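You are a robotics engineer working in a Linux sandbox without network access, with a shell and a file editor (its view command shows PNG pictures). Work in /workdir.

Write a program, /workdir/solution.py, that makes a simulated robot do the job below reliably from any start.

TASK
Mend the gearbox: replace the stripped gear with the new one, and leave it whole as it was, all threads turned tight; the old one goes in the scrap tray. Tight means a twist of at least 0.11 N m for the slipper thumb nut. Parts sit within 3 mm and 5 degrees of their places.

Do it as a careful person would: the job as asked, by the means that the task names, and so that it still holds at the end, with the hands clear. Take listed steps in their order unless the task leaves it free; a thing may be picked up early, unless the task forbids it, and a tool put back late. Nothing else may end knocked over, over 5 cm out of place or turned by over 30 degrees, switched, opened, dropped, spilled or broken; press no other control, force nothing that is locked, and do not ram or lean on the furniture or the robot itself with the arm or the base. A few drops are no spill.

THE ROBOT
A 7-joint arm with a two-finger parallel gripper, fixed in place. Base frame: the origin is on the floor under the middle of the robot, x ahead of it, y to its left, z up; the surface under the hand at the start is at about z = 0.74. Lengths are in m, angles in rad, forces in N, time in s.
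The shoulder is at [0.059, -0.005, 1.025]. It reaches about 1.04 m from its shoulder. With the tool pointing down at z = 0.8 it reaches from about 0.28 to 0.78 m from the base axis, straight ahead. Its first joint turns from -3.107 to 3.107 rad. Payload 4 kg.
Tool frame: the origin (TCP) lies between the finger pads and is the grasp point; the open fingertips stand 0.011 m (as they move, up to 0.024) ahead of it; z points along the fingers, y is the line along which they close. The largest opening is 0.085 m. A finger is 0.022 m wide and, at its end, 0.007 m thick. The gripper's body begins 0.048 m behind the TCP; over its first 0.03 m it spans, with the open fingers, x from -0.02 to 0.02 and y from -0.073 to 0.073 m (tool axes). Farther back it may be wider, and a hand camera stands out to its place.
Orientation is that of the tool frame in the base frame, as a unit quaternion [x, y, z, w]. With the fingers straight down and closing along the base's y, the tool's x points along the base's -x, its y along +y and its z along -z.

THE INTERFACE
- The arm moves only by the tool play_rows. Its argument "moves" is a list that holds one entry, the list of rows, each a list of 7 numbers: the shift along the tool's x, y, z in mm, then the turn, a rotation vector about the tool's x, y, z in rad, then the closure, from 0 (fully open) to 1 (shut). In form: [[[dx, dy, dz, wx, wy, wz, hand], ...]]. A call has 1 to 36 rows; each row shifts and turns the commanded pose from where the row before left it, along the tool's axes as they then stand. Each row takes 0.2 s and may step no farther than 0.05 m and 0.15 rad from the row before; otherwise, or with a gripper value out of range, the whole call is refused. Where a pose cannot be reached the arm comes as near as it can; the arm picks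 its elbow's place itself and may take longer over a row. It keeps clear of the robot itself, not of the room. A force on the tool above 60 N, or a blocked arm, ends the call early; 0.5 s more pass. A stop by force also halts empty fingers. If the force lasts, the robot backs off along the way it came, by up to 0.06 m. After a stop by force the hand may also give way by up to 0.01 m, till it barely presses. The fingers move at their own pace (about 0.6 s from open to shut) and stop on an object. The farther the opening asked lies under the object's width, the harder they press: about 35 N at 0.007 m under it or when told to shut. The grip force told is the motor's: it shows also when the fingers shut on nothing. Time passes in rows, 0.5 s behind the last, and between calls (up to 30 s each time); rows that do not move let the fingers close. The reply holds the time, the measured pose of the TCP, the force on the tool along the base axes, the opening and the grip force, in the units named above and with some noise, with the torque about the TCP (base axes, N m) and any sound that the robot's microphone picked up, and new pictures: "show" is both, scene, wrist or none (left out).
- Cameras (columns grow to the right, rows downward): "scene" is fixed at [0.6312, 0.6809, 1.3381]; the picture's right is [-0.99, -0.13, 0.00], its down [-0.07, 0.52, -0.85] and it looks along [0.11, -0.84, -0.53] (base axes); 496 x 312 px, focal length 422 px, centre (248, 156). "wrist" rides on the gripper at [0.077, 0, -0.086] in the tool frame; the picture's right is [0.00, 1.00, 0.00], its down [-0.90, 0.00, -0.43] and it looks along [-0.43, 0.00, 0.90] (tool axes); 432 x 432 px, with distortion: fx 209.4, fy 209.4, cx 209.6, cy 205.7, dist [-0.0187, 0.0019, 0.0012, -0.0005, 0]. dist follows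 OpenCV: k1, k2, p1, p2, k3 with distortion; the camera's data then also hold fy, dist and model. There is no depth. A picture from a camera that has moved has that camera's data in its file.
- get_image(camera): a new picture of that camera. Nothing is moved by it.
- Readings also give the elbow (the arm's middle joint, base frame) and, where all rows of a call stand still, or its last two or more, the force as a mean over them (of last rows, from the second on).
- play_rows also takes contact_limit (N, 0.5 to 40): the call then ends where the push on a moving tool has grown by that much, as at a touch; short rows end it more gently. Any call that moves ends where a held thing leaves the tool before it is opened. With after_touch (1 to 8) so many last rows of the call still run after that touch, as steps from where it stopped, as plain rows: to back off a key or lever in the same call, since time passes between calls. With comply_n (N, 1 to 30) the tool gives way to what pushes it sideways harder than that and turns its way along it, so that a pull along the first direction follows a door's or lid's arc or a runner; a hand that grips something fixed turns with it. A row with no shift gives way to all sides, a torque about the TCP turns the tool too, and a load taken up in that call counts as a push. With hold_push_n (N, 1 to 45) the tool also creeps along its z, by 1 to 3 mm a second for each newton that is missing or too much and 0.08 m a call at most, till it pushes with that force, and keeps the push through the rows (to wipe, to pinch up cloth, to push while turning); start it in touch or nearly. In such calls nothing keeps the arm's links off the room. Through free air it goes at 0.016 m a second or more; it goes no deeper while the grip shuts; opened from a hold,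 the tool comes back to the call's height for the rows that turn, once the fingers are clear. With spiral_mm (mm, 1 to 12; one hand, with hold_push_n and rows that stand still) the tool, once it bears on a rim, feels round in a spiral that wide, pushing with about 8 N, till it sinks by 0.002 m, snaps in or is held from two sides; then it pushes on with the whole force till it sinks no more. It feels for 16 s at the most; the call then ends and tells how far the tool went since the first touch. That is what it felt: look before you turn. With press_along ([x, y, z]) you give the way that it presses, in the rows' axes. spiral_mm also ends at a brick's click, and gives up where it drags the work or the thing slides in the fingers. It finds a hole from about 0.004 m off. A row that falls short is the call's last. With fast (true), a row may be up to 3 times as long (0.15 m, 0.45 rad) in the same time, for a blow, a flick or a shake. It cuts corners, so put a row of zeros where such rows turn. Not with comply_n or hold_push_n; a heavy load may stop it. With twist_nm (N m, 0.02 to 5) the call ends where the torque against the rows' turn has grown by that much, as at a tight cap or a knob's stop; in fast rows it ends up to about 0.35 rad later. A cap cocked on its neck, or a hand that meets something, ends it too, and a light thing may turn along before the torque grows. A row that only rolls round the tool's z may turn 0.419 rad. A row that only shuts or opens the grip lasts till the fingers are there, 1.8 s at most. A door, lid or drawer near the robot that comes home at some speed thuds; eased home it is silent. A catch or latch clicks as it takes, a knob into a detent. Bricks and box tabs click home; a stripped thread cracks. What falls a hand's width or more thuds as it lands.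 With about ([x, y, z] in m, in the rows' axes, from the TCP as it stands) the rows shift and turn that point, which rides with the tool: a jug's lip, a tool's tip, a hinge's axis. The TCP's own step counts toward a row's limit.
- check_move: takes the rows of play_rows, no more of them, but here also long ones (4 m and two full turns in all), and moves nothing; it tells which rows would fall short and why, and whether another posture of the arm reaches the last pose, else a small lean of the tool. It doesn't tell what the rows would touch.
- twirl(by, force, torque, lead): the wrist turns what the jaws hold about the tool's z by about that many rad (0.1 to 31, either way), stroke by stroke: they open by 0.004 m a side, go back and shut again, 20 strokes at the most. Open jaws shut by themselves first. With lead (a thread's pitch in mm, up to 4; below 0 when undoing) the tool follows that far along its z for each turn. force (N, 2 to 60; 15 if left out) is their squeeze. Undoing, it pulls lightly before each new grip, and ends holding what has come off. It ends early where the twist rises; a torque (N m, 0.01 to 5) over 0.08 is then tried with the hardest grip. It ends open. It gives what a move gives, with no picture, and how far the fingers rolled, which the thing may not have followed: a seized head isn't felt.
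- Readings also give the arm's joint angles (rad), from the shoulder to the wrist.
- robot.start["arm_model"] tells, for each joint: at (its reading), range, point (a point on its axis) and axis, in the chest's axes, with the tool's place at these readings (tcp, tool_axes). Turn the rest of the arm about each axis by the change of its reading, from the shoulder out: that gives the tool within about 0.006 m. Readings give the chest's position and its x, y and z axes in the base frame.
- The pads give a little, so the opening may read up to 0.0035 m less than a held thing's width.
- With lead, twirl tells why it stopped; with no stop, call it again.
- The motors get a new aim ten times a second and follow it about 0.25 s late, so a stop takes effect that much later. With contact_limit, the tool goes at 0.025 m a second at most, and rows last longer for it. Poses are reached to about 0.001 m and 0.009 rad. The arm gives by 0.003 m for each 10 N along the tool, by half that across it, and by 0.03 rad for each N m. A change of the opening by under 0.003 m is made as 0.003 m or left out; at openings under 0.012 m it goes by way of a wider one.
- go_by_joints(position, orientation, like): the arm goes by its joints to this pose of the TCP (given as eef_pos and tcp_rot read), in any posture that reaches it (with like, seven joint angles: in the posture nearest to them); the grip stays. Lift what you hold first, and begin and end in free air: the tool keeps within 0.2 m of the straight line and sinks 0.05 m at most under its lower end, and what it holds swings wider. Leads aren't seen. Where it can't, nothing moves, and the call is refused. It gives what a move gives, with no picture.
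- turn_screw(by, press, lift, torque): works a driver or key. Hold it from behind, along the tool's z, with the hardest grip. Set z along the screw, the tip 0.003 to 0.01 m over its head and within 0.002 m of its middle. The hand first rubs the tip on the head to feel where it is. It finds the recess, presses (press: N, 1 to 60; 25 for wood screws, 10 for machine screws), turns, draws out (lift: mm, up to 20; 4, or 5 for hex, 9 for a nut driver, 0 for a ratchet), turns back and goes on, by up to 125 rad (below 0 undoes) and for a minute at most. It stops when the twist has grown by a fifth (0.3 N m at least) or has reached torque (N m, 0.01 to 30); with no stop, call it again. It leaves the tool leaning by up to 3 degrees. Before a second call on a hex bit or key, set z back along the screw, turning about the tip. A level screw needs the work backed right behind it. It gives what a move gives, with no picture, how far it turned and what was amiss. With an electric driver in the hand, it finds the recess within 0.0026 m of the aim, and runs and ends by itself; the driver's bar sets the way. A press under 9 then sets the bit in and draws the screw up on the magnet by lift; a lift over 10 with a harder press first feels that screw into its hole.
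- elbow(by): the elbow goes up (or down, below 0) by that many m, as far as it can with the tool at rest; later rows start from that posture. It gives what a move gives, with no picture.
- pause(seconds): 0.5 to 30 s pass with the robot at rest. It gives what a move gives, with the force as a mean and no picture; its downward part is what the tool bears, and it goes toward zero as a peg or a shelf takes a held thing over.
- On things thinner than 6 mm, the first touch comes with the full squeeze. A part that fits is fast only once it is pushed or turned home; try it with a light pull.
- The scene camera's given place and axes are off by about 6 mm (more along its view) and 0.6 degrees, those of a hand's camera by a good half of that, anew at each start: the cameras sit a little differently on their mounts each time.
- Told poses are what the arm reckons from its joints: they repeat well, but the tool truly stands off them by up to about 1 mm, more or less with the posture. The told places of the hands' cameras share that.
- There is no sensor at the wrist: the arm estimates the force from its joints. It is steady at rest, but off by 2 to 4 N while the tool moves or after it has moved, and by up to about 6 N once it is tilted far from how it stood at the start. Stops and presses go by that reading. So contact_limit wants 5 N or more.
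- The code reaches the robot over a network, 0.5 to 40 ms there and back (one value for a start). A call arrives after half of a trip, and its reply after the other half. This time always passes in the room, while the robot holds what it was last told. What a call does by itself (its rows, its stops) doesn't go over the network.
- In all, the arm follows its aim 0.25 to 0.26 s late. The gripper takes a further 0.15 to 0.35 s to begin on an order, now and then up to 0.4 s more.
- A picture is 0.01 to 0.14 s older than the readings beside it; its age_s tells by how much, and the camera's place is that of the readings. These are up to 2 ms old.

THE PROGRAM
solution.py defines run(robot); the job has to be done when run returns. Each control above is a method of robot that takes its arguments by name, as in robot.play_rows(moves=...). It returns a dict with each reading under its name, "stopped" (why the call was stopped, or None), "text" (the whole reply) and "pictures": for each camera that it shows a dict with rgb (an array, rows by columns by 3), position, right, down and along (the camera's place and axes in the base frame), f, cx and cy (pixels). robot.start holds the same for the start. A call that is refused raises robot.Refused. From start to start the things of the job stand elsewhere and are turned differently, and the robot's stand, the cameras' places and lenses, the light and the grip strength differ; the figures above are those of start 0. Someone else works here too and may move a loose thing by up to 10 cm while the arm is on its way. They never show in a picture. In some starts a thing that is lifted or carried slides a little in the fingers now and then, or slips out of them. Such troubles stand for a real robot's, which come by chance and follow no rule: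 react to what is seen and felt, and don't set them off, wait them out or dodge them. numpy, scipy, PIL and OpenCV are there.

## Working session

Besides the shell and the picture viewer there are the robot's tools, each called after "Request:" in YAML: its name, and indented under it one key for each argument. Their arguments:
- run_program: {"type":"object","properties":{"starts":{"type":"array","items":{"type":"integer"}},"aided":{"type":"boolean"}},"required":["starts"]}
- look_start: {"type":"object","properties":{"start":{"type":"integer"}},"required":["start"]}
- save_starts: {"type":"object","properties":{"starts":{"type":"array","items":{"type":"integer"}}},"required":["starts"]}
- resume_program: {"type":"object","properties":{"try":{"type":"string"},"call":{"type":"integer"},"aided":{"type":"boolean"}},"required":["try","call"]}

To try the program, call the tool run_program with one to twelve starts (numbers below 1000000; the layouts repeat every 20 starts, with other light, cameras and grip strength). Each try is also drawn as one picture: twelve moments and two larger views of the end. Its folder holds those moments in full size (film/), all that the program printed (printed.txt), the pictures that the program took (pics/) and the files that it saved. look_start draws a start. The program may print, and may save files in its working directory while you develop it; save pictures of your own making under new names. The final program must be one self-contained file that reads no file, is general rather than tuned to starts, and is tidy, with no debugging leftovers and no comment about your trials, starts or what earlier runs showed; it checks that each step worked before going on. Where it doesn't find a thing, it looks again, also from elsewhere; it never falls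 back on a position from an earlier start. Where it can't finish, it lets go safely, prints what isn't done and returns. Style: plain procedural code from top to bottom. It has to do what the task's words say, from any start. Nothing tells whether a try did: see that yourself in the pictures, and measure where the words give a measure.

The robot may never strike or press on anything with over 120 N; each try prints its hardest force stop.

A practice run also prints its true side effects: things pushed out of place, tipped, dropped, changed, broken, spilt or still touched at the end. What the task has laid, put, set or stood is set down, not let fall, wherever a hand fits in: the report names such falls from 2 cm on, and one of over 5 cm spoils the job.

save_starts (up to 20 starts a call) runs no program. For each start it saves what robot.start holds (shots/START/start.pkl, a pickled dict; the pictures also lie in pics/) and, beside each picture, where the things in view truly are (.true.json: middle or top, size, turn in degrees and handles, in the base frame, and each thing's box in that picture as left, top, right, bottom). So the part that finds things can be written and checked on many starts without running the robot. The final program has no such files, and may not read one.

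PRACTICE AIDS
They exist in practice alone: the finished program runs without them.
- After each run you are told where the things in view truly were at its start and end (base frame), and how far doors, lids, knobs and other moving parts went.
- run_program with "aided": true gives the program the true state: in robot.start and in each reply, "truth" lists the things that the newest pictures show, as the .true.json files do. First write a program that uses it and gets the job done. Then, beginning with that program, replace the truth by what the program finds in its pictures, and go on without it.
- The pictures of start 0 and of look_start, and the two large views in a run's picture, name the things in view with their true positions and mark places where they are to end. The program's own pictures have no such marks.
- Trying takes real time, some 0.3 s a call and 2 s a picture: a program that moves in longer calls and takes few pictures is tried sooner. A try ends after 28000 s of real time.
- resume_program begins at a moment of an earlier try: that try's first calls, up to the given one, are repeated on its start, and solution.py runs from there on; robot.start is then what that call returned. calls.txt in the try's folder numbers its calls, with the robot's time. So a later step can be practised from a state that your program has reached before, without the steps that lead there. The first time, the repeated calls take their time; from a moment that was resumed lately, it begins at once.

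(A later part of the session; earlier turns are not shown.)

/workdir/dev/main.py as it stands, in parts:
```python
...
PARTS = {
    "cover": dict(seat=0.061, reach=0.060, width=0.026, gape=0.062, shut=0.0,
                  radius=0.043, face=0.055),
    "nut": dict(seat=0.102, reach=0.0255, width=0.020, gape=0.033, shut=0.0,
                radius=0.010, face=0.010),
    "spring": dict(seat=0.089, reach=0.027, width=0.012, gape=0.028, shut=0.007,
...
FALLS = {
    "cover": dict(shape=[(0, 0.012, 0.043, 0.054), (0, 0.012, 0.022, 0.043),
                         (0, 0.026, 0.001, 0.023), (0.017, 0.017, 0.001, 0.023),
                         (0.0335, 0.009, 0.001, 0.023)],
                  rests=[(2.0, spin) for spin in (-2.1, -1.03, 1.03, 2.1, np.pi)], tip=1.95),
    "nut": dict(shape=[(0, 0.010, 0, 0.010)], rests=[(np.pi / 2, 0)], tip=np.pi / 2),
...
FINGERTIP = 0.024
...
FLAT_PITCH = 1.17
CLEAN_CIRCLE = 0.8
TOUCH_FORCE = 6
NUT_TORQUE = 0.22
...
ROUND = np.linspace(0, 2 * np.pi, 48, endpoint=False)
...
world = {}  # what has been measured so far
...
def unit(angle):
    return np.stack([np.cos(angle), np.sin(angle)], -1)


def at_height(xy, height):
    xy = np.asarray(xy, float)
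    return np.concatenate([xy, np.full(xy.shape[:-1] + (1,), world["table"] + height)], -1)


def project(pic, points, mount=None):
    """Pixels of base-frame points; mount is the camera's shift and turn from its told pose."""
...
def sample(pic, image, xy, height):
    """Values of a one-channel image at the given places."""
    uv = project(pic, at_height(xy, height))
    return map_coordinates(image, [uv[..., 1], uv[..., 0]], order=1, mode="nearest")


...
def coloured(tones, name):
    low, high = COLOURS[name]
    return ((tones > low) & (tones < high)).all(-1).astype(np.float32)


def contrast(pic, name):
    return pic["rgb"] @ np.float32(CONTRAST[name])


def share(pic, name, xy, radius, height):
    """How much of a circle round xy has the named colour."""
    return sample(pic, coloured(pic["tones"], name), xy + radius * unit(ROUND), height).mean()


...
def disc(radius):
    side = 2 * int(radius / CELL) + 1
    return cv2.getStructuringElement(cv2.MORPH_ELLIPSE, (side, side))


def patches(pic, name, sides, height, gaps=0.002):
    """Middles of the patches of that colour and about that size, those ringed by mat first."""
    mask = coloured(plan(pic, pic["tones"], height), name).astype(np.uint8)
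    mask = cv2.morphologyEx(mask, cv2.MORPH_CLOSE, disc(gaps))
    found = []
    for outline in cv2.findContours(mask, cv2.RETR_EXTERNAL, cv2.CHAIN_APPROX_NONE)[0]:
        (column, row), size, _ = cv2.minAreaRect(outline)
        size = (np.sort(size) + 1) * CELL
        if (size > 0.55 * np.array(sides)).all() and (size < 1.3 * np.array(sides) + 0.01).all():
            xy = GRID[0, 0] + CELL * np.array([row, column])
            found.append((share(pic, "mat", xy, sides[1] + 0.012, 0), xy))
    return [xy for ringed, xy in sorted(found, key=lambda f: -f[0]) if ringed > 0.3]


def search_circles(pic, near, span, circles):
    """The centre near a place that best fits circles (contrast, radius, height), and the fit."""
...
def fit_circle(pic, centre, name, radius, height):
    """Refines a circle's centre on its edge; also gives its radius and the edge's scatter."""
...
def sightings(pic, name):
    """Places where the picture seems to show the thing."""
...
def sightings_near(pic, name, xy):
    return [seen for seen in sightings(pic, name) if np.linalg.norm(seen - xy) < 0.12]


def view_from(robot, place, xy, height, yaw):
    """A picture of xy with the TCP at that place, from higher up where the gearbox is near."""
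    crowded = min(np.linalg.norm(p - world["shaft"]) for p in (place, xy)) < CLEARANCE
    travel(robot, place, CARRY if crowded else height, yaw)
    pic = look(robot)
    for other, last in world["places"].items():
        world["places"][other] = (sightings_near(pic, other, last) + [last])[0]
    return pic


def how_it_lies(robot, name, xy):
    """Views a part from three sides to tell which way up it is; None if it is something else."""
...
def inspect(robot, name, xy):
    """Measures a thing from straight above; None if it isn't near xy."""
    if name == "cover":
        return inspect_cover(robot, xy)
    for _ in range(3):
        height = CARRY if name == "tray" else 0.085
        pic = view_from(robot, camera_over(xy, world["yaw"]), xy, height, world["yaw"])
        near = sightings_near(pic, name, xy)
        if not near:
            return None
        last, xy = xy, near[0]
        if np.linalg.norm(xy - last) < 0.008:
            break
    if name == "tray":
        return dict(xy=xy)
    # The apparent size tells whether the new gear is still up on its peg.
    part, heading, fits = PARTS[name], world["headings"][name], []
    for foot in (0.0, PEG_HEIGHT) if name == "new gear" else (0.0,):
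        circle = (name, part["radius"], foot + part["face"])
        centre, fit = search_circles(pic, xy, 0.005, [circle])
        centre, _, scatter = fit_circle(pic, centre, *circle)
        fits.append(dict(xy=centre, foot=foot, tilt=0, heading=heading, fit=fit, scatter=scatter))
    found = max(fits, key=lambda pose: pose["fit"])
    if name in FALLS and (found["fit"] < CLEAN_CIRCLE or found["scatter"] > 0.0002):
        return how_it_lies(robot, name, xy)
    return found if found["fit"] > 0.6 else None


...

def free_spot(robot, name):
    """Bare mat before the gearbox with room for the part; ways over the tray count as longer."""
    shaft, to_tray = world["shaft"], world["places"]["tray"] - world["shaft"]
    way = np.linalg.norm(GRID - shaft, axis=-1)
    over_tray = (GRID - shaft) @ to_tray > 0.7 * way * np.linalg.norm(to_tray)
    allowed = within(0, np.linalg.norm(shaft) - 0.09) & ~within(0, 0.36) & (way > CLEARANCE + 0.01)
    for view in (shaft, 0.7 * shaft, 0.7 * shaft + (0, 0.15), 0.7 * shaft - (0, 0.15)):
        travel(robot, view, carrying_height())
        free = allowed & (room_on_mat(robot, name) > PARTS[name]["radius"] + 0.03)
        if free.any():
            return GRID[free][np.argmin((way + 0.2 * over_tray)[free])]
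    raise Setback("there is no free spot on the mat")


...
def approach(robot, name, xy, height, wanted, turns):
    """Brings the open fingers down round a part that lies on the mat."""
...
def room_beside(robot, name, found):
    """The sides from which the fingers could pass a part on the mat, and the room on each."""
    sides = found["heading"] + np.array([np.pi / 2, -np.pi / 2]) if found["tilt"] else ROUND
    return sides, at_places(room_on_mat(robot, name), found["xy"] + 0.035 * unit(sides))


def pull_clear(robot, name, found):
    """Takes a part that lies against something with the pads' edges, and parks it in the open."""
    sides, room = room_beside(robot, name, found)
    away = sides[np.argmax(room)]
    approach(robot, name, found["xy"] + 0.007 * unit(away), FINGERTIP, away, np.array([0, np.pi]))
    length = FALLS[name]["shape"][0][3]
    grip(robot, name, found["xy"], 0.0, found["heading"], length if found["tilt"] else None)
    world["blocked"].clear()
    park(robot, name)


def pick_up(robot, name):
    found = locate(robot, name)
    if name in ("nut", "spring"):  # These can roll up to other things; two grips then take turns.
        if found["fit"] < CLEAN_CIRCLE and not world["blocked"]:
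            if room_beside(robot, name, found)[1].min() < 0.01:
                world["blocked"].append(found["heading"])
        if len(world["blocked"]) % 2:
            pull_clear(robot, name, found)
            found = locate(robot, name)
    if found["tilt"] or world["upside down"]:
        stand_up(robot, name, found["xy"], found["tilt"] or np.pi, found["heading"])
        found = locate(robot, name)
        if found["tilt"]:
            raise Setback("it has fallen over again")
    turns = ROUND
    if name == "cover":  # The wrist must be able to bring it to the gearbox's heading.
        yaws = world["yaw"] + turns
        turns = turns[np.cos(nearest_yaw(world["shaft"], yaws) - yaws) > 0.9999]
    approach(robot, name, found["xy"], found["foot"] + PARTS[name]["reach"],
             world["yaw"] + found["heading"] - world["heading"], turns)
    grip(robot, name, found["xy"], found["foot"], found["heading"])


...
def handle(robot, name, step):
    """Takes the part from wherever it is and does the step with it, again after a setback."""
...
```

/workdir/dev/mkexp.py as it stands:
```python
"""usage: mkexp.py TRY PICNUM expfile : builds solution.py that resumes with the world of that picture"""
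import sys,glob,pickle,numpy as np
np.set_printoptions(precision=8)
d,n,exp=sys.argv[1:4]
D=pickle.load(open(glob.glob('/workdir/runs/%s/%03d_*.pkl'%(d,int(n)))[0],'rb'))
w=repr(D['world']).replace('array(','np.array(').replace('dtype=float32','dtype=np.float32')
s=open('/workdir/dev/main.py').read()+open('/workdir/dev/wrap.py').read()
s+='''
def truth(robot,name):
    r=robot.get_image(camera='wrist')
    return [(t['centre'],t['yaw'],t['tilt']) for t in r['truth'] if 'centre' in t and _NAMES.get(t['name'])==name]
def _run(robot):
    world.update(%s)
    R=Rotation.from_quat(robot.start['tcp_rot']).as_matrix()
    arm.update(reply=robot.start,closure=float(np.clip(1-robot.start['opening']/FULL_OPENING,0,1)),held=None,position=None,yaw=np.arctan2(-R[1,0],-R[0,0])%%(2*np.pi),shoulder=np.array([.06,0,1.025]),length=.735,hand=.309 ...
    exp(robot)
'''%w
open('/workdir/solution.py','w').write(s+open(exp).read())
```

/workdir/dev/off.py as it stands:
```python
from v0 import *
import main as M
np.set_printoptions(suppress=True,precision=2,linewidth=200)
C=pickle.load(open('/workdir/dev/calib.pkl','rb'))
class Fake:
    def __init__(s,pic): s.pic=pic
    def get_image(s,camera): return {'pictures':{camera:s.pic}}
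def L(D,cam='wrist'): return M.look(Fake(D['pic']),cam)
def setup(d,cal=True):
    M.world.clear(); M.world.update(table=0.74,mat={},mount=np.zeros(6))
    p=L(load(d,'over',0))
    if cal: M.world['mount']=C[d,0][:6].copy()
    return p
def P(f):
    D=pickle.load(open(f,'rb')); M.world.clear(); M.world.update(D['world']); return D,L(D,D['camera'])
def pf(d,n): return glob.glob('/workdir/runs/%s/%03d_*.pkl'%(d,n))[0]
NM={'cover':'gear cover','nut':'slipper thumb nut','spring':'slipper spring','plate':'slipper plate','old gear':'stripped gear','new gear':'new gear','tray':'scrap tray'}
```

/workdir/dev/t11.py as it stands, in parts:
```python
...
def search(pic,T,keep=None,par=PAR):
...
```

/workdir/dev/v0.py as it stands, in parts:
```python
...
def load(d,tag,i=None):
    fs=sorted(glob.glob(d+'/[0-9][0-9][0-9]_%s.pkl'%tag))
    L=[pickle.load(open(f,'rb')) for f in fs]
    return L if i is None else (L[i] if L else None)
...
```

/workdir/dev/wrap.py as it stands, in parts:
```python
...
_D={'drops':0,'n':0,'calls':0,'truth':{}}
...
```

Request:
run_program:
  starts: [188,168,148,194,189,165,174,179,182,186,191,193]
  aided: true

```text
start 188: the program ran to its end; ended at 1484 s after 839 calls; force stops 0; side effects: gb nut on the floor; picture: runs/038_start188/film.png
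truly, at the start (base frame, m): new gear middle [0.725, 0.205, 0.761], turned -90.0 degrees; slipper plate middle [0.74, 0.05, 0.823], turned -90.0 degrees; slipper thumb nut middle [0.74, 0.05, 0.847], turned -90.0 degrees; gear cover middle [0.74, 0.042, 0.828], turned -90.0 degrees; stripped gear middle [0.74, 0.05, 0.815], turned -90.0 degrees; scrap tray top [0.635, 0.083, 0.744], turned -84.0 degrees; scrap tray middle [0.635, 0.083, 0.754], turned -84.0 degrees
truly, at the end (base frame, m): new gear middle [0.725, 0.205, 0.761], turned -90.0 degrees; slipper plate middle [0.74, 0.05, 0.823], turned -90.0 degrees; gear cover middle [0.588, -0.057, 0.767], turned -90.0 degrees; stripped gear middle [0.74, 0.05, 0.815], turned -90.0 degrees; scrap tray top [0.635, 0.083, 0.744], turned -84.0 degrees; scrap tray middle [0.635, 0.083, 0.754], turned -84.0 degrees
DROP 79 nut park [-93.  -7. 151.] [([-463.0, -519.0, -150.0], 91)]
nut: it isn't in the fingers
nut: the nut wasn't found
nut: the nut wasn't found
nut: the nut wasn't found
nut: the nut wasn't found
nut: the nut wasn't found
nut: the nut wasn't found
nut: the nut wasn't found
Stopped: no success with the nut in 8 tries. Not done: park the nut, park the spring, park the plate, scrap the old gear, put on the new gear, put on the plate, put on the spring, put on the nut, put on the cover

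start 168: the program ran to its end; ended at 1083 s after 421 calls; force stops 0; side effects: none; picture: runs/038_start168/film.png
truly, at the start (base frame, m): new gear middle [0.725, 0.205, 0.761], turned -90.0 degrees; slipper plate middle [0.74, 0.05, 0.823], turned -90.0 degrees; slipper thumb nut middle [0.74, 0.05, 0.847], turned -90.0 degrees; gear cover middle [0.74, 0.042, 0.828], turned -90.0 degrees; stripped gear middle [0.74, 0.05, 0.815], turned -90.0 degrees; scrap tray top [0.635, 0.083, 0.744], turned -84.0 degrees
truly, at the end (base frame, m): new gear middle [0.74, 0.05, 0.815], turned -90.0 degrees; slipper plate middle [0.74, 0.05, 0.823], turned -90.0 degrees; slipper thumb nut middle [0.74, 0.05, 0.847], turned 99.0 degrees; gear cover middle [0.74, 0.042, 0.828], turned -90.0 degrees; stripped gear middle [0.637, 0.082, 0.747], turned -90.0 degrees; scrap tray top [0.635, 0.083, 0.744], turned -84.0 degrees; scrap tray middle [0.635, 0.083, 0.754], turned -84.0 degrees
DROP 186 plate put_on [-220.   77.   94.] [([-220.0, 76.0, 5.0], 0)]
plate: it isn't in the fingers
DROP 252 nut put_on [-70. -15. 150.] [([-117.0, -56.0, 5.0], 180)]
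nut: it isn't in the fingers
nut: it slides over the thread, so it is upside down
The gearbox is mended.

start 148: the program ran to its end; ended at 957 s after 359 calls; force stops 0; side effects: none; picture: runs/038_start148/film.png
truly, at the start (base frame, m): new gear middle [0.725, 0.205, 0.761], turned -90.0 degrees; slipper plate middle [0.74, 0.05, 0.823], turned -90.0 degrees; slipper thumb nut middle [0.74, 0.05, 0.847], turned -90.0 degrees; gear cover middle [0.74, 0.042, 0.828], turned -90.0 degrees; stripped gear middle [0.74, 0.05, 0.815], turned -90.0 degrees; scrap tray top [0.635, 0.083, 0.744], turned -84.0 degrees; scrap tray middle [0.635, 0.083, 0.754], turned -84.0 degrees
truly, at the end (base frame, m): new gear middle [0.74, 0.05, 0.815], turned -50.0 degrees; slipper plate middle [0.74, 0.05, 0.823], turned -90.0 degrees; slipper thumb nut middle [0.74, 0.05, 0.847], turned 98.0 degrees; gear cover middle [0.74, 0.042, 0.828], turned -90.0 degrees; stripped gear middle [0.635, 0.082, 0.747], turned -90.0 degrees; scrap tray top [0.635, 0.083, 0.744], turned -84.0 degrees; scrap tray middle [0.635, 0.083, 0.754], turned -84.0 degrees
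DROP 166 new gear put_on [ -6.  55. 150.] [([-22.0, 114.0, 7.0], 168)]
new gear: it isn't in the fingers
DROP 193 new gear put_on [-19.  88. 150.] [([-54.0, 127.0, 8.0], 13)]
new gear: it isn't in the fingers
new gear: the fingers didn't get hold of it
The gearbox is mended.

start 194: the program ran to its end; ended at 1099 s after 367 calls; force stops 0; side effects: none; picture: runs/038_start194/film.png
truly, at the start (base frame, m): new gear middle [0.675, 0.205, 0.761], turned -90.0 degrees; slipper plate middle [0.69, 0.05, 0.823], turned -90.0 degrees; slipper thumb nut middle [0.69, 0.05, 0.847], turned -90.0 degrees; gear cover middle [0.69, 0.042, 0.828], turned -90.0 degrees; stripped gear middle [0.69, 0.05, 0.815], turned -90.0 degrees; scrap tray top [0.776, 0.179, 0.744], turned 100.0 degrees
truly, at the end (base frame, m): new gear middle [0.69, 0.05, 0.815], turned -149.0 degrees; slipper plate middle [0.69, 0.049, 0.823], turned -93.0 degrees; slipper spring middle [0.69, 0.05, 0.835], turned -90.0 degrees; slipper thumb nut middle [0.69, 0.05, 0.847], turned 95.0 degrees; gear cover middle [0.69, 0.042, 0.828], turned -90.0 degrees; stripped gear middle [0.777, 0.178, 0.747], turned -90.0 degrees; scrap tray top [0.776, 0.179, 0.744], turned 100.0 degrees; scrap tray middle [0.776, 0.179, 0.754], turned 100.0 degrees
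plate: the fingers didn't get hold of it
nut: injected
The gearbox is mended.

start 189: the program ran to its end; ended at 1313 s after 584 calls; force stops 0; side effects: none; picture: runs/038_start189/film.png
truly, at the start (base frame, m): new gear middle [0.725, 0.105, 0.761], turned -90.0 degrees; slipper plate middle [0.74, -0.05, 0.823], turned -90.0 degrees; slipper thumb nut middle [0.74, -0.05, 0.847], turned -90.0 degrees; gear cover middle [0.74, -0.058, 0.828], turned -90.0 degrees; stripped gear middle [0.74, -0.05, 0.815], turned -90.0 degrees; scrap tray top [0.73, -0.235, 0.744], turned -90.0 degrees; scrap tray middle [0.73, -0.235, 0.754], turned -90.0 degrees
truly, at the end (base frame, m): new gear middle [0.74, -0.05, 0.815], turned -84.0 degrees; slipper plate middle [0.74, -0.05, 0.823], turned -90.0 degrees; slipper thumb nut middle [0.74, -0.05, 0.847], turned 88.0 degrees; gear cover middle [0.74, -0.058, 0.828], turned -91.0 degrees; stripped gear middle [0.731, -0.236, 0.747], turned -101.0 degrees; scrap tray top [0.73, -0.235, 0.744], turned -90.0 degrees; scrap tray middle [0.73, -0.235, 0.754], turned -90.0 degrees
DROP 168 new gear put_on [-15. 155. 149.] [([12.0, 150.0, 13.0], 28)]
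new gear: it isn't in the fingers
new gear: the fingers didn't get hold of it
new gear: it doesn't go down to its seat
DROP 389 spring put_on [  0.  -1. 149.] [([-151.0, -90.0, 6.0], 90)]
spring: it isn't in the fingers
The gearbox is mended.

start 165: the program ran to its end; ended at 818 s after 287 calls; force stops 0; side effects: none; picture: runs/038_start165/film.png
truly, at the start (base frame, m): new gear middle [0.625, 0.105, 0.761], turned -90.0 degrees; slipper plate middle [0.64, -0.05, 0.823], turned -90.0 degrees; slipper thumb nut middle [0.64, -0.05, 0.847], turned -90.0 degrees; gear cover middle [0.64, -0.058, 0.828], turned -90.0 degrees; stripped gear middle [0.64, -0.05, 0.815], turned -90.0 degrees; scrap tray top [0.63, -0.235, 0.744], turned -90.0 degrees; scrap tray middle [0.63, -0.235, 0.754], turned -90.0 degrees
truly, at the end (base frame, m): new gear middle [0.64, -0.05, 0.815], turned -90.0 degrees; slipper plate middle [0.64, -0.05, 0.823], turned -90.0 degrees; slipper spring middle [0.64, -0.05, 0.835], turned -91.0 degrees; slipper thumb nut middle [0.64, -0.05, 0.847], turned 100.0 degrees; gear cover middle [0.64, -0.058, 0.828], turned -90.0 degrees; stripped gear middle [0.63, -0.237, 0.747], turned -90.0 degrees; scrap tray top [0.63, -0.235, 0.744], turned -90.0 degrees; scrap tray middle [0.63, -0.235, 0.754], turned -90.0 degrees
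The gearbox is mended.

start 174: the program ran to its end; ended at 947 s after 356 calls; force stops 0; side effects: none; picture: runs/038_start174/film.png
truly, at the start (base frame, m): new gear middle [0.675, 0.205, 0.761], turned -90.0 degrees; slipper plate middle [0.69, 0.05, 0.823], turned -90.0 degrees; slipper thumb nut middle [0.69, 0.05, 0.847], turned -90.0 degrees; gear cover middle [0.69, 0.042, 0.828], turned -90.0 degrees; stripped gear middle [0.69, 0.05, 0.815], turned -90.0 degrees; scrap tray top [0.776, 0.179, 0.744], turned 100.0 degrees
truly, at the end (base frame, m): new gear middle [0.69, 0.05, 0.815], turned -136.0 degrees; slipper plate middle [0.69, 0.05, 0.823], turned -92.0 degrees; slipper spring middle [0.691, 0.05, 0.835], turned -90.0 degrees; slipper thumb nut middle [0.69, 0.05, 0.847], turned 3.0 degrees; gear cover middle [0.69, 0.042, 0.828], turned -91.0 degrees; stripped gear middle [0.779, 0.18, 0.747], turned -80.0 degrees; scrap tray top [0.776, 0.179, 0.744], turned 100.0 degrees; scrap tray middle [0.776, 0.179, 0.754], turned 100.0 degrees
DROP 114 plate park [-169.  125.  151.] [([-162.0, 116.0, 5.0], 0)]
plate: it isn't in the fingers
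DROP 267 nut put_on [ -0.  -0. 150.] [([-167.0, -60.0, 5.0], 0)]
nut: it isn't in the fingers
The gearbox is mended.

start 179: the program ran to its end; ended at 892 s after 328 calls; force stops 0; side effects: none; picture: runs/038_start179/film.png
truly, at the start (base frame, m): new gear middle [0.625, 0.055, 0.761], turned -90.0 degrees; slipper plate middle [0.64, -0.1, 0.823], turned -90.0 degrees; slipper thumb nut middle [0.64, -0.1, 0.847], turned -90.0 degrees; gear cover middle [0.64, -0.108, 0.828], turned -90.0 degrees; stripped gear middle [0.64, -0.1, 0.815], turned -90.0 degrees; scrap tray top [0.63, -0.285, 0.744], turned -90.0 degrees
truly, at the end (base frame, m): new gear middle [0.64, -0.1, 0.815], turned -90.0 degrees; slipper plate middle [0.64, -0.1, 0.823], turned -90.0 degrees; slipper spring middle [0.64, -0.102, 0.835], turned -19.0 degrees; slipper thumb nut middle [0.64, -0.1, 0.847], turned 99.0 degrees; gear cover middle [0.64, -0.108, 0.828], turned -89.0 degrees; stripped gear middle [0.632, -0.286, 0.747], turned -90.0 degrees; scrap tray top [0.63, -0.285, 0.744], turned -90.0 degrees; scrap tray middle [0.63, -0.285, 0.754], turned -90.0 degrees; leaflet middle [0.819, -0.019, 0.873], turned -91.0 degrees
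DROP 215 spring put_on [ -1.  -3. 150.] [([-61.0, 19.0, 6.0], 0)]
spring: it isn't in the fingers
The gearbox is mended.

start 182: the program ran to its end; ended at 1992 s after 1299 calls; force stops 0; side effects: none; picture: runs/038_start182/film.png
truly, at the start (base frame, m): new gear middle [0.575, 0.055, 0.761], turned -90.0 degrees; slipper plate middle [0.59, -0.1, 0.823], turned -90.0 degrees; slipper thumb nut middle [0.59, -0.1, 0.847], turned -90.0 degrees; gear cover middle [0.59, -0.108, 0.828], turned -90.0 degrees; stripped gear middle [0.59, -0.1, 0.815], turned -90.0 degrees; scrap tray top [0.58, -0.285, 0.744], turned -90.0 degrees
truly, at the end (base frame, m): new gear middle [0.575, 0.055, 0.761], turned -90.0 degrees; slipper plate middle [0.59, -0.1, 0.823], turned -90.0 degrees; slipper spring middle [0.55, -0.046, 0.752], turned -159.0 degrees; slipper thumb nut middle [0.476, -0.172, 0.745], turned 134.0 degrees; gear cover middle [0.458, -0.082, 0.767], turned -90.0 degrees; stripped gear middle [0.59, -0.1, 0.815], turned -90.0 degrees; scrap tray top [0.58, -0.285, 0.744], turned -90.0 degrees; scrap tray middle [0.58, -0.285, 0.754], turned -90.0 degrees
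DROP 101 spring park [-88. 110. 149.] [([-61.0, 76.0, 6.0], 0)]
spring: it isn't in the fingers
DROP 129 spring park [-49.  64. 149.] [([-41.0, 54.0, 12.0], 0)]
spring: it isn't in the fingers
spring: the spring wasn't found
spring: the spring wasn't found
spring: the spring wasn't found
spring: the spring wasn't found
spring: the spring wasn't found
spring: the spring wasn't found
Stopped: no success with the spring in 8 tries. Not done: park the spring, park the plate, scrap the old gear, put on the new gear, put on the plate, put on the spring, put on the nut, put on the cover

start 186: the program ran to its end; ended at 949 s after 353 calls; force stops 0; side effects: none; picture: runs/038_start186/film.png
truly, at the start (base frame, m): new gear middle [0.575, 0.205, 0.761], turned -90.0 degrees; slipper plate middle [0.59, 0.05, 0.823], turned -90.0 degrees; slipper spring middle [0.59, 0.05, 0.835], turned -90.0 degrees; slipper thumb nut middle [0.59, 0.05, 0.847], turned -90.0 degrees; gear cover middle [0.59, 0.042, 0.828], turned -90.0 degrees; stripped gear middle [0.59, 0.05, 0.815], turned -90.0 degrees; scrap tray top [0.58, -0.135, 0.744], turned -90.0 degrees
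truly, at the end (base frame, m): new gear middle [0.59, 0.05, 0.815], turned -90.0 degrees; slipper plate middle [0.59, 0.05, 0.823], turned -53.0 degrees; slipper spring middle [0.59, 0.049, 0.835], turned 155.0 degrees; slipper thumb nut middle [0.59, 0.05, 0.847], turned 107.0 degrees; gear cover middle [0.59, 0.042, 0.828], turned -91.0 degrees; stripped gear middle [0.581, -0.136, 0.747], turned -90.0 degrees; scrap tray top [0.58, -0.135, 0.744], turned -90.0 degrees; scrap tray middle [0.58, -0.135, 0.754], turned -90.0 degrees
DROP 85 nut park [-118.  -65.  150.] [([-96.0, -50.0, 5.0], 0)]
nut: it isn't in the fingers
DROP 113 nut park [-118.  -64.  150.] [([-76.0, -44.0, 5.0], 0)]
nut: it isn't in the fingers
The gearbox is mended.

start 191: the program ran to its end; ended at 2236 s after 1493 calls; force stops 0; side effects: none; picture: runs/038_start191/film.png
truly, at the start (base frame, m): new gear middle [0.575, 0.055, 0.761], turned -90.0 degrees; slipper plate middle [0.59, -0.1, 0.823], turned -90.0 degrees; slipper thumb nut middle [0.59, -0.1, 0.847], turned -90.0 degrees; gear cover middle [0.59, -0.108, 0.828], turned -90.0 degrees; stripped gear middle [0.59, -0.1, 0.815], turned -90.0 degrees; scrap tray top [0.58, -0.285, 0.744], turned -90.0 degrees
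truly, at the end (base frame, m): new gear middle [0.59, -0.1, 0.815], turned -91.0 degrees; slipper plate middle [0.59, -0.1, 0.823], turned -90.0 degrees; slipper spring middle [0.546, -0.091, 0.752], turned -92.0 degrees; slipper thumb nut middle [0.474, -0.031, 0.745], turned 134.0 degrees; gear cover middle [0.466, -0.16, 0.767], turned -90.0 degrees; stripped gear middle [0.581, -0.286, 0.747], turned -90.0 degrees; scrap tray top [0.58, -0.285, 0.744], turned -90.0 degrees; scrap tray middle [0.58, -0.285, 0.754], turned -90.0 degrees; leaflet middle [0.841, -0.131, 0.873], turned -109.0 degrees
DROP 114 plate park [  0.   1. 152.] [([-0.0, 1.0, 83.0], 0)]
plate: it isn't in the fingers
DROP 234 spring put_on [  0.  -0. 150.] [([-44.0, 10.0, 12.0], 0)]
spring: it isn't in the fingers
spring: the spring wasn't found
spring: the spring wasn't found
spring: the spring wasn't found
spring: the spring wasn't found
spring: the spring wasn't found
spring: the spring wasn't found
spring: the spring wasn't found
Stopped: no success with the spring in 8 tries. Not done: put on the spring, put on the nut, put on the cover

start 193: the program ran to its end; ended at 1167 s after 481 calls; force stops 0; side effects: none; picture: runs/038_start193/film.png
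truly, at the start (base frame, m): new gear middle [0.575, 0.205, 0.761], turned -90.0 degrees; slipper plate middle [0.59, 0.05, 0.823], turned -90.0 degrees; slipper thumb nut middle [0.59, 0.05, 0.847], turned -90.0 degrees; gear cover middle [0.59, 0.042, 0.828], turned -90.0 degrees; stripped gear middle [0.59, 0.05, 0.815], turned -90.0 degrees; scrap tray top [0.58, -0.135, 0.744], turned -90.0 degrees; scrap tray middle [0.58, -0.135, 0.754], turned -90.0 degrees; leaflet middle [0.789, -0.069, 0.873], turned -97.0 degrees
truly, at the end (base frame, m): new gear middle [0.59, 0.049, 0.815], turned -90.0 degrees; slipper plate middle [0.59, 0.05, 0.823], turned -91.0 degrees; slipper spring middle [0.59, 0.05, 0.835], turned 142.0 degrees; slipper thumb nut middle [0.59, 0.05, 0.847], turned 92.0 degrees; gear cover middle [0.59, 0.042, 0.828], turned -90.0 degrees; stripped gear middle [0.579, -0.135, 0.747], turned -90.0 degrees; scrap tray top [0.58, -0.135, 0.744], turned -90.0 degrees; scrap tray middle [0.58, -0.135, 0.754], turned -90.0 degrees; leaflet middle [0.789, -0.069, 0.873], turned -97.0 degrees
DROP 88 nut park [-106.  -84.  150.] [([-92.0, -72.0, 5.0], 0)]
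nut: it isn't in the fingers
DROP 247 spring put_on [ -1.  -3. 150.] [([-101.0, 16.0, 6.0], 90)]
spring: it isn't in the fingers
spring: it isn't in the fingers
The gearbox is mended.
```

```bash
cd /workdir/dev; cat > t24.py <<'E'
from off import *
import cv2,re
out=[]
for d,xy in (('038_start182',(.55,-.046)),('038_start191',(.546,-.091)),('037_start197',(.65,.007))):
    L_=open('/workdir/runs/%s/log.txt'%d).read().split('\n')
    k=[i for i,l in enumerate(L_) if 'DROP' in l][-1]
    ns=[(int(re.search(r'pic (\d+)',l).group(1))) for l in L_[k:] if ' pic ' in l and 'wrist' in l][:7]
    print([l[:120] for l in L_[k:k+40] if 'resting' in l or 'inspect spring' in l][:4])
    for n in ns:
        D,p=P(pf(d,n)); half=45; uv=np.clip(M.project(p,M.at_height(np.array(xy),.012)).astype(int),0,431)
        rgb=np.pad(p['rgb'],((half,half),(half,half),(0,0))); m=np.pad(M.coloured(p['tones'],'spring'),half)
        a=rgb[uv[1]:uv[1]+2*half,uv[0]:uv[0]+2*half]; b=np.dstack([m[uv[1]:uv[1]+2*half,uv[0]:uv[0]+2*half]*255]*3)
        out.append(cv2.resize(np.vstack([a,b]).astype(np.uint8),None,fx=2,fy=2,interpolation=cv2.INTER_NEAREST))
        print(d,n,round(float(M.share(p,'mat',np.array(xy),.024,0)),2),[np.round(s,3).tolist() for s in M.sightings(p,'spring')])
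cv2.imwrite('/workdir/m1.png',np.vstack([np.hstack(out[i:i+7]) for i in range(0,len(out),7)])[...,::-1])
E
python t24.py
```

```text
['    inspect spring None', '    inspect spring None', "    resting_pose spring {'xy': [551.3, -44.9], 'foot': 0.0, 'tilt': 0.0, 'heading': 0.0, 'fit': 216.6}", '    inspect spring None']
038_start182 26 0.43 []
038_start182 27 0.54 []
038_start182 28 0.5 []
038_start182 30 0.48 []
038_start182 31 0.5 [[0.546, -0.046]]
038_start182 32 0.52 [[0.63, -0.08]]
038_start182 33 0.49 [[0.549, -0.049]]
['    inspect spring None', '    inspect spring None', '    inspect spring None', '    inspect spring None']
038_start191 40 0.44 []
038_start191 41 0.46 []
038_start191 42 0.44 []
038_start191 44 0.46 [[0.542, -0.091]]
038_start191 45 0.46 []
038_start191 46 0.48 [[0.65, -0.109]]
038_start191 48 0.45 []
["    resting_pose spring {'xy': [648.8, 8.9], 'foot': 0.0, 'tilt': 0.0, 'heading': 7.5, 'fit': 284.0}", "    inspect spring {'xy': [648.8, 8.9], 'foot': 0.0, 'tilt': 0.0, 'heading': 7.5, 'fit': 284.0}", "    resting_pose spring {'xy': [648.8, 8.9], 'foot': 0.0, 'tilt': 0.0, 'heading': 0.0, 'fit': 278.9}", '    inspect spring None']
037_start197 41 0.36 [[0.649, 0.007]]
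037_start197 42 0.4 [[0.65, 0.007]]
037_start197 43 0.4 [[0.65, 0.006]]
037_start197 44 0.41 [[0.651, 0.002]]
037_start197 45 0.39 [[0.649, 0.007]]
037_start197 46 0.39 [[0.65, 0.008]]
037_start197 47 0.39 [[0.65, 0.008]]
```

View /workdir/m1.png

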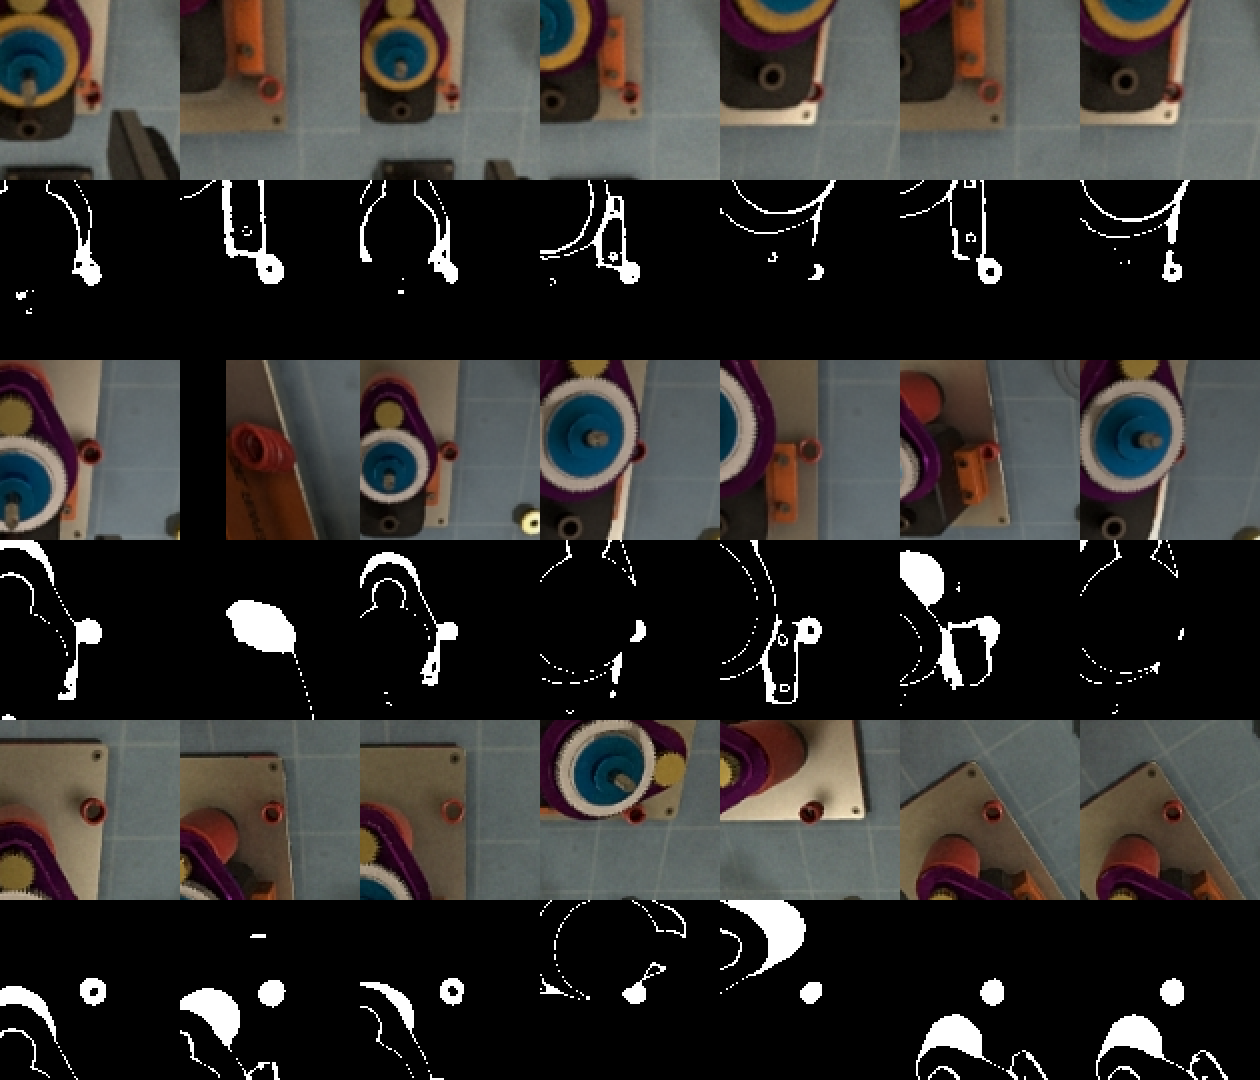

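```bash
cd /workdir; python - <<'E'
p='dev/main.py'; s=open(p).read()
def rep(a,b):
    global s
    assert s.count(a)==1,(a,s.count(a)); s=s.replace(a,b)
old=open('dev/main_v3.py').read()
def fn(t,name): i=t.index('def %s('%name); return t[i:t.index('\n\n\ndef ',i)]
rep(fn(s,'free_spot'),fn(old,'free_spot'))
rep('''    mask = cv2.morphologyEx(mask, cv2.MORPH_CLOSE, disc(gaps))
''','''    if name == "spring":  # The edges of orange and purple things have thin red fringes.
        mask = cv2.morphologyEx(mask, cv2.MORPH_OPEN, disc(0.002))
    mask = cv2.morphologyEx(mask, cv2.MORPH_CLOSE, disc(gaps))
''')
open(p,'w').write(s)
E
cd dev; cat > t25.py <<'E'
from off import *
import cv2,random,collections,main_v3 as O
from multiprocessing import Pool
cv2.setNumThreads(1); O.world=M.world
def job(f):
    D=pickle.load(open(f,'rb'))
    if 'shaft' not in D['world'] or not D.get('truth') or D['held']=='spring': return []
    t=[t for t in D['truth'] if t['name']==NM['spring'] and 'centre' in t]
    if not t or t[0]['centre'][2]>.757: return []
    D,p=P(f); c=np.array(t[0]['centre']); u,v=M.project(p,c); lying=abs(t[0]['tilt']-90)<30
    if D['camera']=='wrist' and not(15<u<417 and 12<v<215): return []
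    res=[]; raised=c[2]>.749; tol=.012 if D['camera']=='wrist' else .03
    plumb=D['camera']=='wrist' and np.linalg.norm(p['position'][:2]-c[:2])<.01
    for k,m in enumerate((O,M)):
        s=m.sightings(p,'spring'); d=[np.linalg.norm(x-c[:2]) for x in s]; near=[x for x in d if x<.12]
        res.append(('S',D['camera'],plumb,bool(raised),lying,k,any(x<tol for x in d),bool(near) and near[0]>tol,sum(x>tol for x in d)))
    if plumb:
        circle=('spring',.006,.012); ce,fit=M.search_circles(p,c[:2],.005,[circle]); ce,r,sc=M.fit_circle(p,ce,*circle)
        con=M.contrast(p,'spring'); ring=M.sample(p,con,ce+.0045*M.unit(M.ROUND),.012); mid=M.sample(p,con,ce+.001*M.unit(M.ROUND),.012).mean()
        red=p['tones'][...,0]; ring2=M.sample(p,red,ce+.0045*M.unit(M.ROUND),.012); mid2=M.sample(p,red,ce+.001*M.unit(M.ROUND),.012).mean()
        res.append(('P',lying,bool(raised),p['position'][2]>.96,fit,sc*1e3,mid2/np.median(ring2),np.linalg.norm(ce-c[:2])*1e3))
    return res
if __name__=='__main__':
    fs=sorted(glob.glob('/workdir/runs/02[5-9]_*/*_spring.pkl')+glob.glob('/workdir/runs/03[1-8]_*/*_spring.pkl')); random.seed(0); random.shuffle(fs)
    fs=[f for f in fs if 'inspect-view' in f][:1100]+[f for f in fs if 'inspect-view' not in f][:900]
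    R=[r for rs in Pool(2).map(job,fs,20) for r in rs]
    G=collections.defaultdict(list); H=collections.defaultdict(list)
    for r in R:
        if r[0]=='S': G[r[1:6]].append(r[6:])
        else: H[r[1:4]].append(r[4:])
    print('cam plumb raised lying new: n found wrongfirst false')
    for k in sorted(G): print(*k,len(G[k]),np.mean(G[k],0).round(2))
    print('lying raised high: n; pct 0/50/100 of fit, scatter, hole ratio, err')
    for k in sorted(H): print(*k,len(H[k]),np.percentile(H[k],[0,50,100],axis=0).T.round(2).tolist())
E
time python t25.py
```

```text
cam plumb raised lying new: n found wrongfirst false
scene False False False 0 5 [1.  0.  0.4]
scene False False False 1 5 [1.  0.  0.4]
scene False False True 0 117 [0.5  0.   1.07]
scene False False True 1 117 [0.5  0.   1.24]
scene False True False 0 69 [0.   0.87 1.13]
scene False True False 1 69 [0.03 0.84 1.22]
wrist False False False 0 59 [1.   0.   0.15]
wrist False False False 1 59 [1.   0.   0.41]
wrist False False True 0 247 [0.84 0.   0.06]
wrist False False True 1 247 [0.83 0.   0.17]
wrist False True False 0 271 [0.57 0.01 0.04]
wrist False True False 1 271 [0.64 0.04 0.1 ]
wrist True False False 0 173 [1.   0.   0.18]
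wrist True False False 1 173 [1.   0.   0.45]
wrist True False True 0 202 [0.35 0.   0.05]
wrist True False True 1 202 [0.35 0.   0.33]
wrist True True False 0 151 [0.02 0.12 0.12]
wrist True True False 1 151 [1.   0.   0.06]
lying raised high: n; pct 0/50/100 of fit, scatter, hole ratio, err
False False False 127 [[0.88, 0.98, 1.0], [0.02, 0.05, 0.09], [0.07, 0.24, 0.56], [0.05, 0.73, 2.1]]
False False True 46 [[0.83, 0.92, 0.96], [0.02, 0.06, 0.1], [0.42, 0.72, 1.34], [0.3, 0.92, 2.44]]
False True True 151 [[0.52, 0.65, 0.76], [0.03, 0.06, 0.13], [0.44, 0.54, 0.61], [0.56, 1.15, 1.58]]
True False False 64 [[0.94, 0.98, 0.99], [0.27, 0.38, 0.56], [0.84, 1.11, 1.27], [0.09, 0.86, 1.46]]
True False True 138 [[0.79, 0.86, 0.98], [0.15, 0.28, 0.48], [1.03, 1.21, 1.38], [0.13, 0.78, 1.57]]
real	0m52.613s
user	1m22.404s
sys	0m20.427s
```

```bash
cd /workdir/dev; cat > t26.py <<'E'
from off import *
import cv2,random,collections
from multiprocessing import Pool
cv2.setNumThreads(1)
def job(f):
    D=pickle.load(open(f,'rb')); name=f.split('_')[-1][:-4]
    if 'shaft' not in D['world'] or not D.get('truth') or D['camera']!='wrist' or D['held']: return []
    t=[t for t in D['truth'] if t['name']==NM[name] and 'centre' in t]
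    if not t or t[0]['centre'][2]>.757: return []
    c=np.array(t[0]['centre'])
    if np.linalg.norm(np.array(D['pic']['position'][:2])-c[:2])>.01: return []
    D,p=P(f); part=M.PARTS[name]; circle=(name,part['radius'],part['face']); res=[]
    def fitat(xy):
        ce,fit=M.search_circles(p,xy,.005,[circle]); ce,r,sc=M.fit_circle(p,ce,*circle); return fit,sc*1e3
    res.append((name,int(round(t[0]['tilt']/90)*90)%(180 if name!='plate' else 360),*fitat(c[:2])))
    if name=='spring':
        for x in M.sightings(p,name):
            if np.linalg.norm(x-c[:2])>.012: res.append(('false',tuple(np.round((x-D['world']['shaft'])*100).astype(int).tolist()),*fitat(x),float(M.share(p,'mat',x,.024,0))))
    return res
if __name__=='__main__':
    fs=[f for n in ('nut','plate','spring') for f in glob.glob('/workdir/runs/02[5-9]_*/*inspect-view_from_%s.pkl'%n)+glob.glob('/workdir/runs/03[1-8]_*/*inspect-view_from_%s.pkl'%n)]
    R=[r for rs in Pool(2).map(job,fs,20) for r in rs]; H=collections.defaultdict(list)
    for r in R: H[r[:2]].append(r[2:])
    for k in sorted(H,key=lambda k:(k[0],-len(H[k])))[:60]:
        if k[0]!='false' or len(H[k])>3: print(*k,len(H[k]),np.percentile(H[k],[0,5,50,95,100] if k[0]!='false' else [0,100],axis=0).T.round(2).tolist())
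E
time python t26.py
```

```text
false (-1, 7) 34 [[0.28, 0.65], [0.19, 0.62], [0.3, 0.47]]
false (-4, 3) 23 [[0.21, 0.46], [0.26, 0.85], [0.38, 0.69]]
false (-4, 5) 14 [[0.29, 0.48], [0.22, 0.78], [0.33, 0.45]]
false (-4, 1) 13 [[0.3, 0.54], [0.17, 0.65], [0.4, 0.52]]
false (-5, 3) 11 [[0.34, 0.42], [0.37, 0.65], [0.52, 0.52]]
false (4, 2) 8 [[0.35, 0.42], [0.29, 0.49], [0.3, 0.34]]
false (-2, 6) 6 [[0.21, 0.46], [0.09, 0.27], [0.3, 0.32]]
false (-4, 0) 5 [[0.03, 0.51], [0.34, 0.68], [0.36, 0.48]]
false (-5, 1) 4 [[0.35, 0.52], [0.49, 0.74], [0.47, 0.52]]
nut 90 484 [[0.54, 0.57, 0.59, 0.65, 0.69], [0.43, 0.6, 0.78, 0.93, 1.07]]
nut 0 170 [[0.92, 0.95, 0.98, 0.99, 1.0], [0.03, 0.04, 0.06, 0.09, 0.13]]
plate 0 97 [[0.81, 0.94, 0.97, 1.0, 1.0], [0.03, 0.04, 0.06, 0.11, 0.16]]
plate 180 6 [[-0.24, -0.24, -0.23, -0.21, -0.21], [0.55, 0.56, 0.65, 0.94, 1.0]]
plate 90 3 [[-0.06, -0.06, -0.05, -0.04, -0.04], [0.6, 0.64, 0.92, 0.94, 0.94]]
spring 0 281 [[0.52, 0.59, 0.72, 0.99, 1.0], [0.02, 0.03, 0.06, 0.09, 0.13]]
spring 90 202 [[0.79, 0.82, 0.87, 0.99, 0.99], [0.15, 0.21, 0.31, 0.46, 0.56]]
real	0m13.802s
user	0m19.736s
sys	0m5.858s
```

```bash
cd /workdir; python - <<'E'
p='dev/main.py'; s=open(p).read()
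def rep(a,b):
    global s
    assert s.count(a)==1,(a,s.count(a)); s=s.replace(a,b)
rep('''    if name in FALLS and (found["fit"] < CLEAN_CIRCLE or found["scatter"] > 0.0002):
        return how_it_lies(robot, name, xy)
    return found if found["fit"] > 0.6 else None
''','''    if name not in FALLS:
        return found if found["fit"] > 0.6 else None
    upright = found["fit"] > 0.5 and found["scatter"] < 0.00014
    return found if upright else how_it_lies(robot, name, xy)
''')
rep('''CLEAN_CIRCLE = 0.8
''','')
rep('''        if found["fit"] < CLEAN_CIRCLE and not world["blocked"]:
            if room_beside(robot, name, found)[1].min() < 0.01:
                world["blocked"].append(found["heading"])
''','''        doubtful = found["fit"] < 0.8 or np.linalg.norm(found["xy"] - world["shaft"]) < 0.07
        if doubtful and not world["blocked"] and room_beside(robot, name, found)[1].min() < 0.01:
            world["blocked"].append(found["heading"])
''')
rep('''        world["places"][other] = (sightings_near(pic, other, last) + [last])[0]
''','''        world["places"][other] = next((seen for seen in sightings_near(pic, other, last)
                                       if np.linalg.norm(seen - world["shaft"]) > 0.08), last)
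''')
rep('''    approach(robot, name, found["xy"] + 0.007 * unit(away), FINGERTIP, away, np.array([0, np.pi]))
''','''    turns = ROUND[np.abs(np.cos(ROUND)) > 0.85]
    approach(robot, name, found["xy"] + 0.007 * unit(away), FINGERTIP, away, turns)
''')
open(p,'w').write(s)
E
awk 'length>100' dev/main.py
cat > dev/e11.py <<'E'
def exp(robot):
    TR=globals(); TR['TRIES']=5
    handle(robot,'spring',park); print(truth(robot,'spring'),_D['calls'])
E
for s in 182 191; do awk '/DROP/{l=NR} {a[NR]=$0} END{for(i=l;i<l+6;i++) print substr(a[i],1,110)}' runs/038_start$s/log.txt; done
python dev/mkexp.py 038_start182 26 dev/e11.py
```

```text
   DROP [([-41.0, 54.0, 12.0], 0)]
   !! #129 check_hold it isn't in the fingers [0.5413, -0.0355, 0.8889] 0.0248 0.0 the held thing left the too
#131 go_by_joints on_gearbox>travel>regain_pose>go_by_joints>go_by_joints  t 398.6 p [0.5414, -0.0351, 0.8888]
#135 play_rows on_gearbox>set_opening  t 403.7 p [0.5902, -0.1003, 0.8894] F [-2.4, 0.7, 0.5] Tz 0.19 o 0.0504
#136 pic 026 wrist on_gearbox_spring ['spring [0.55, -0.046, 0.752] -159.0 0']
    on_gearbox False
   DROP [([-44.0, 10.0, 12.0], 0)]
#234 play_rows put_on>travel>move  t 567.1 p [0.5902, -0.1008, 0.8901] F [-1.9, 0.1, -1.0] Tz 0.07 o 0.0245 g 
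   !! #234 check_hold it isn't in the fingers [0.5902, -0.1008, 0.8901] 0.0245 0.0 the held thing left the too
   REFUSED 0.0 [-0.07, 0.679, 0.211, 1.403, -0.152, 1.072, -1.264]
#237 go_by_joints on_gearbox>travel>regain_pose>go_by_joints>go_by_joints  t 572.5 p [0.5901, -0.1008, 0.9151]
#239 play_rows on_gearbox>set_opening  t 575.1 p [0.5901, -0.1002, 0.8906] F [0.4, 0.3, -0.2] Tz 0.12 o 0.0504
```

```bash
cd /workdir; python - <<'E'
p='dev/main.py'; s=open(p).read()
a='''        doubtful = found["fit"] < 0.8 or np.linalg.norm(found["xy"] - world["shaft"]) < 0.07
        if doubtful and not world["blocked"] and room_beside(robot, name, found)[1].min() < 0.01:
'''
assert a in s
s=s.replace(a,'''        doubtful = found["fit"] < 0.8 and not world["blocked"]
        if doubtful and room_beside(robot, name, found)[1].min() < 0.01:
''')
open(p,'w').write(s)
E
python dev/mkexp.py 038_start182 26 dev/e11.py
```

```text
(no output)
```

Request:
resume_program:
  try: "038_start182"
  call: 135
  aided: true

```text
start 182: the program ran to its end; ended at 511 s after 59 calls; force stops 0; side effects: none; picture: runs/039_start182/film.png
truly, at the start (base frame, m): new gear middle [0.575, 0.055, 0.761], turned -90.0 degrees; slipper plate middle [0.59, -0.1, 0.823], turned -90.0 degrees; slipper thumb nut middle [0.59, -0.1, 0.847], turned -90.0 degrees; gear cover middle [0.59, -0.108, 0.828], turned -90.0 degrees; stripped gear middle [0.59, -0.1, 0.815], turned -90.0 degrees; scrap tray top [0.58, -0.285, 0.744], turned -90.0 degrees
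truly, at the end (base frame, m): new gear middle [0.575, 0.055, 0.761], turned -90.0 degrees; slipper plate middle [0.59, -0.1, 0.823], turned -90.0 degrees; slipper spring middle [0.508, 0.008, 0.746], turned -161.0 degrees; slipper thumb nut middle [0.476, -0.172, 0.745], turned 134.0 degrees; gear cover middle [0.458, -0.082, 0.767], turned -90.0 degrees; stripped gear middle [0.59, -0.1, 0.815], turned -90.0 degrees; scrap tray top [0.58, -0.285, 0.744], turned -90.0 degrees; scrap tray middle [0.58, -0.285, 0.754], turned -90.0 degrees; leaflet middle [0.837, -0.196, 0.873], turned -97.0 degrees
[([0.508, 0.008, 0.746], -161.0, 0)] 59
```

```bash
cd /workdir; python dev/mkexp.py 038_start191 40 dev/e11.py
```

```text
(no output)
```

Request:
resume_program:
  try: "038_start191"
  call: 239
  aided: true

```text
start 191: the program ran to its end; ended at 706 s after 97 calls; force stops 0; side effects: none; picture: runs/040_start191/film.png
truly, at the start (base frame, m): new gear middle [0.575, 0.055, 0.761], turned -90.0 degrees; slipper plate middle [0.59, -0.1, 0.823], turned -90.0 degrees; slipper thumb nut middle [0.59, -0.1, 0.847], turned -90.0 degrees; gear cover middle [0.59, -0.108, 0.828], turned -90.0 degrees; stripped gear middle [0.59, -0.1, 0.815], turned -90.0 degrees; scrap tray top [0.58, -0.285, 0.744], turned -90.0 degrees
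truly, at the end (base frame, m): new gear middle [0.59, -0.1, 0.815], turned -91.0 degrees; slipper plate middle [0.59, -0.1, 0.823], turned -90.0 degrees; slipper thumb nut middle [0.474, -0.031, 0.745], turned 134.0 degrees; gear cover middle [0.466, -0.16, 0.767], turned -90.0 degrees; stripped gear middle [0.581, -0.286, 0.747], turned -90.0 degrees; scrap tray top [0.58, -0.285, 0.744], turned -90.0 degrees; scrap tray middle [0.58, -0.285, 0.754], turned -90.0 degrees; leaflet middle [0.841, -0.131, 0.873], turned -109.0 degrees
spring: the fingers can't get round it
spring: the fingers can't get round it
spring: the fingers can't get round it
spring: the fingers can't get round it
spring: the fingers can't get round it
Traceback (most recent call last):
  File "solution.py", line 1121, in run
    try: _run(_Spy(robot))
         ~~~~^^^^^^^^^^^^^
  File "solution.py", line 1132, in _run
    exp(robot)
    ~~~^^^^^^^
  File "solution.py", line 1135, in exp
    handle(robot,'spring',park); print(truth(robot,'spring'),_D['calls'])
    ~~~~~~^^^^^^^^^^^^^^^^^^^^^
  File "solution.py", line 1104, in g
    try: out=f(*a,**k)
             ~^^^^^^^^
  File "solution.py", line 1019, in handle
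    raise Setback(f"no success with the {name} in {TRIES} tries")
<run_path>.Setback: no success with the spring in 5 tries
```

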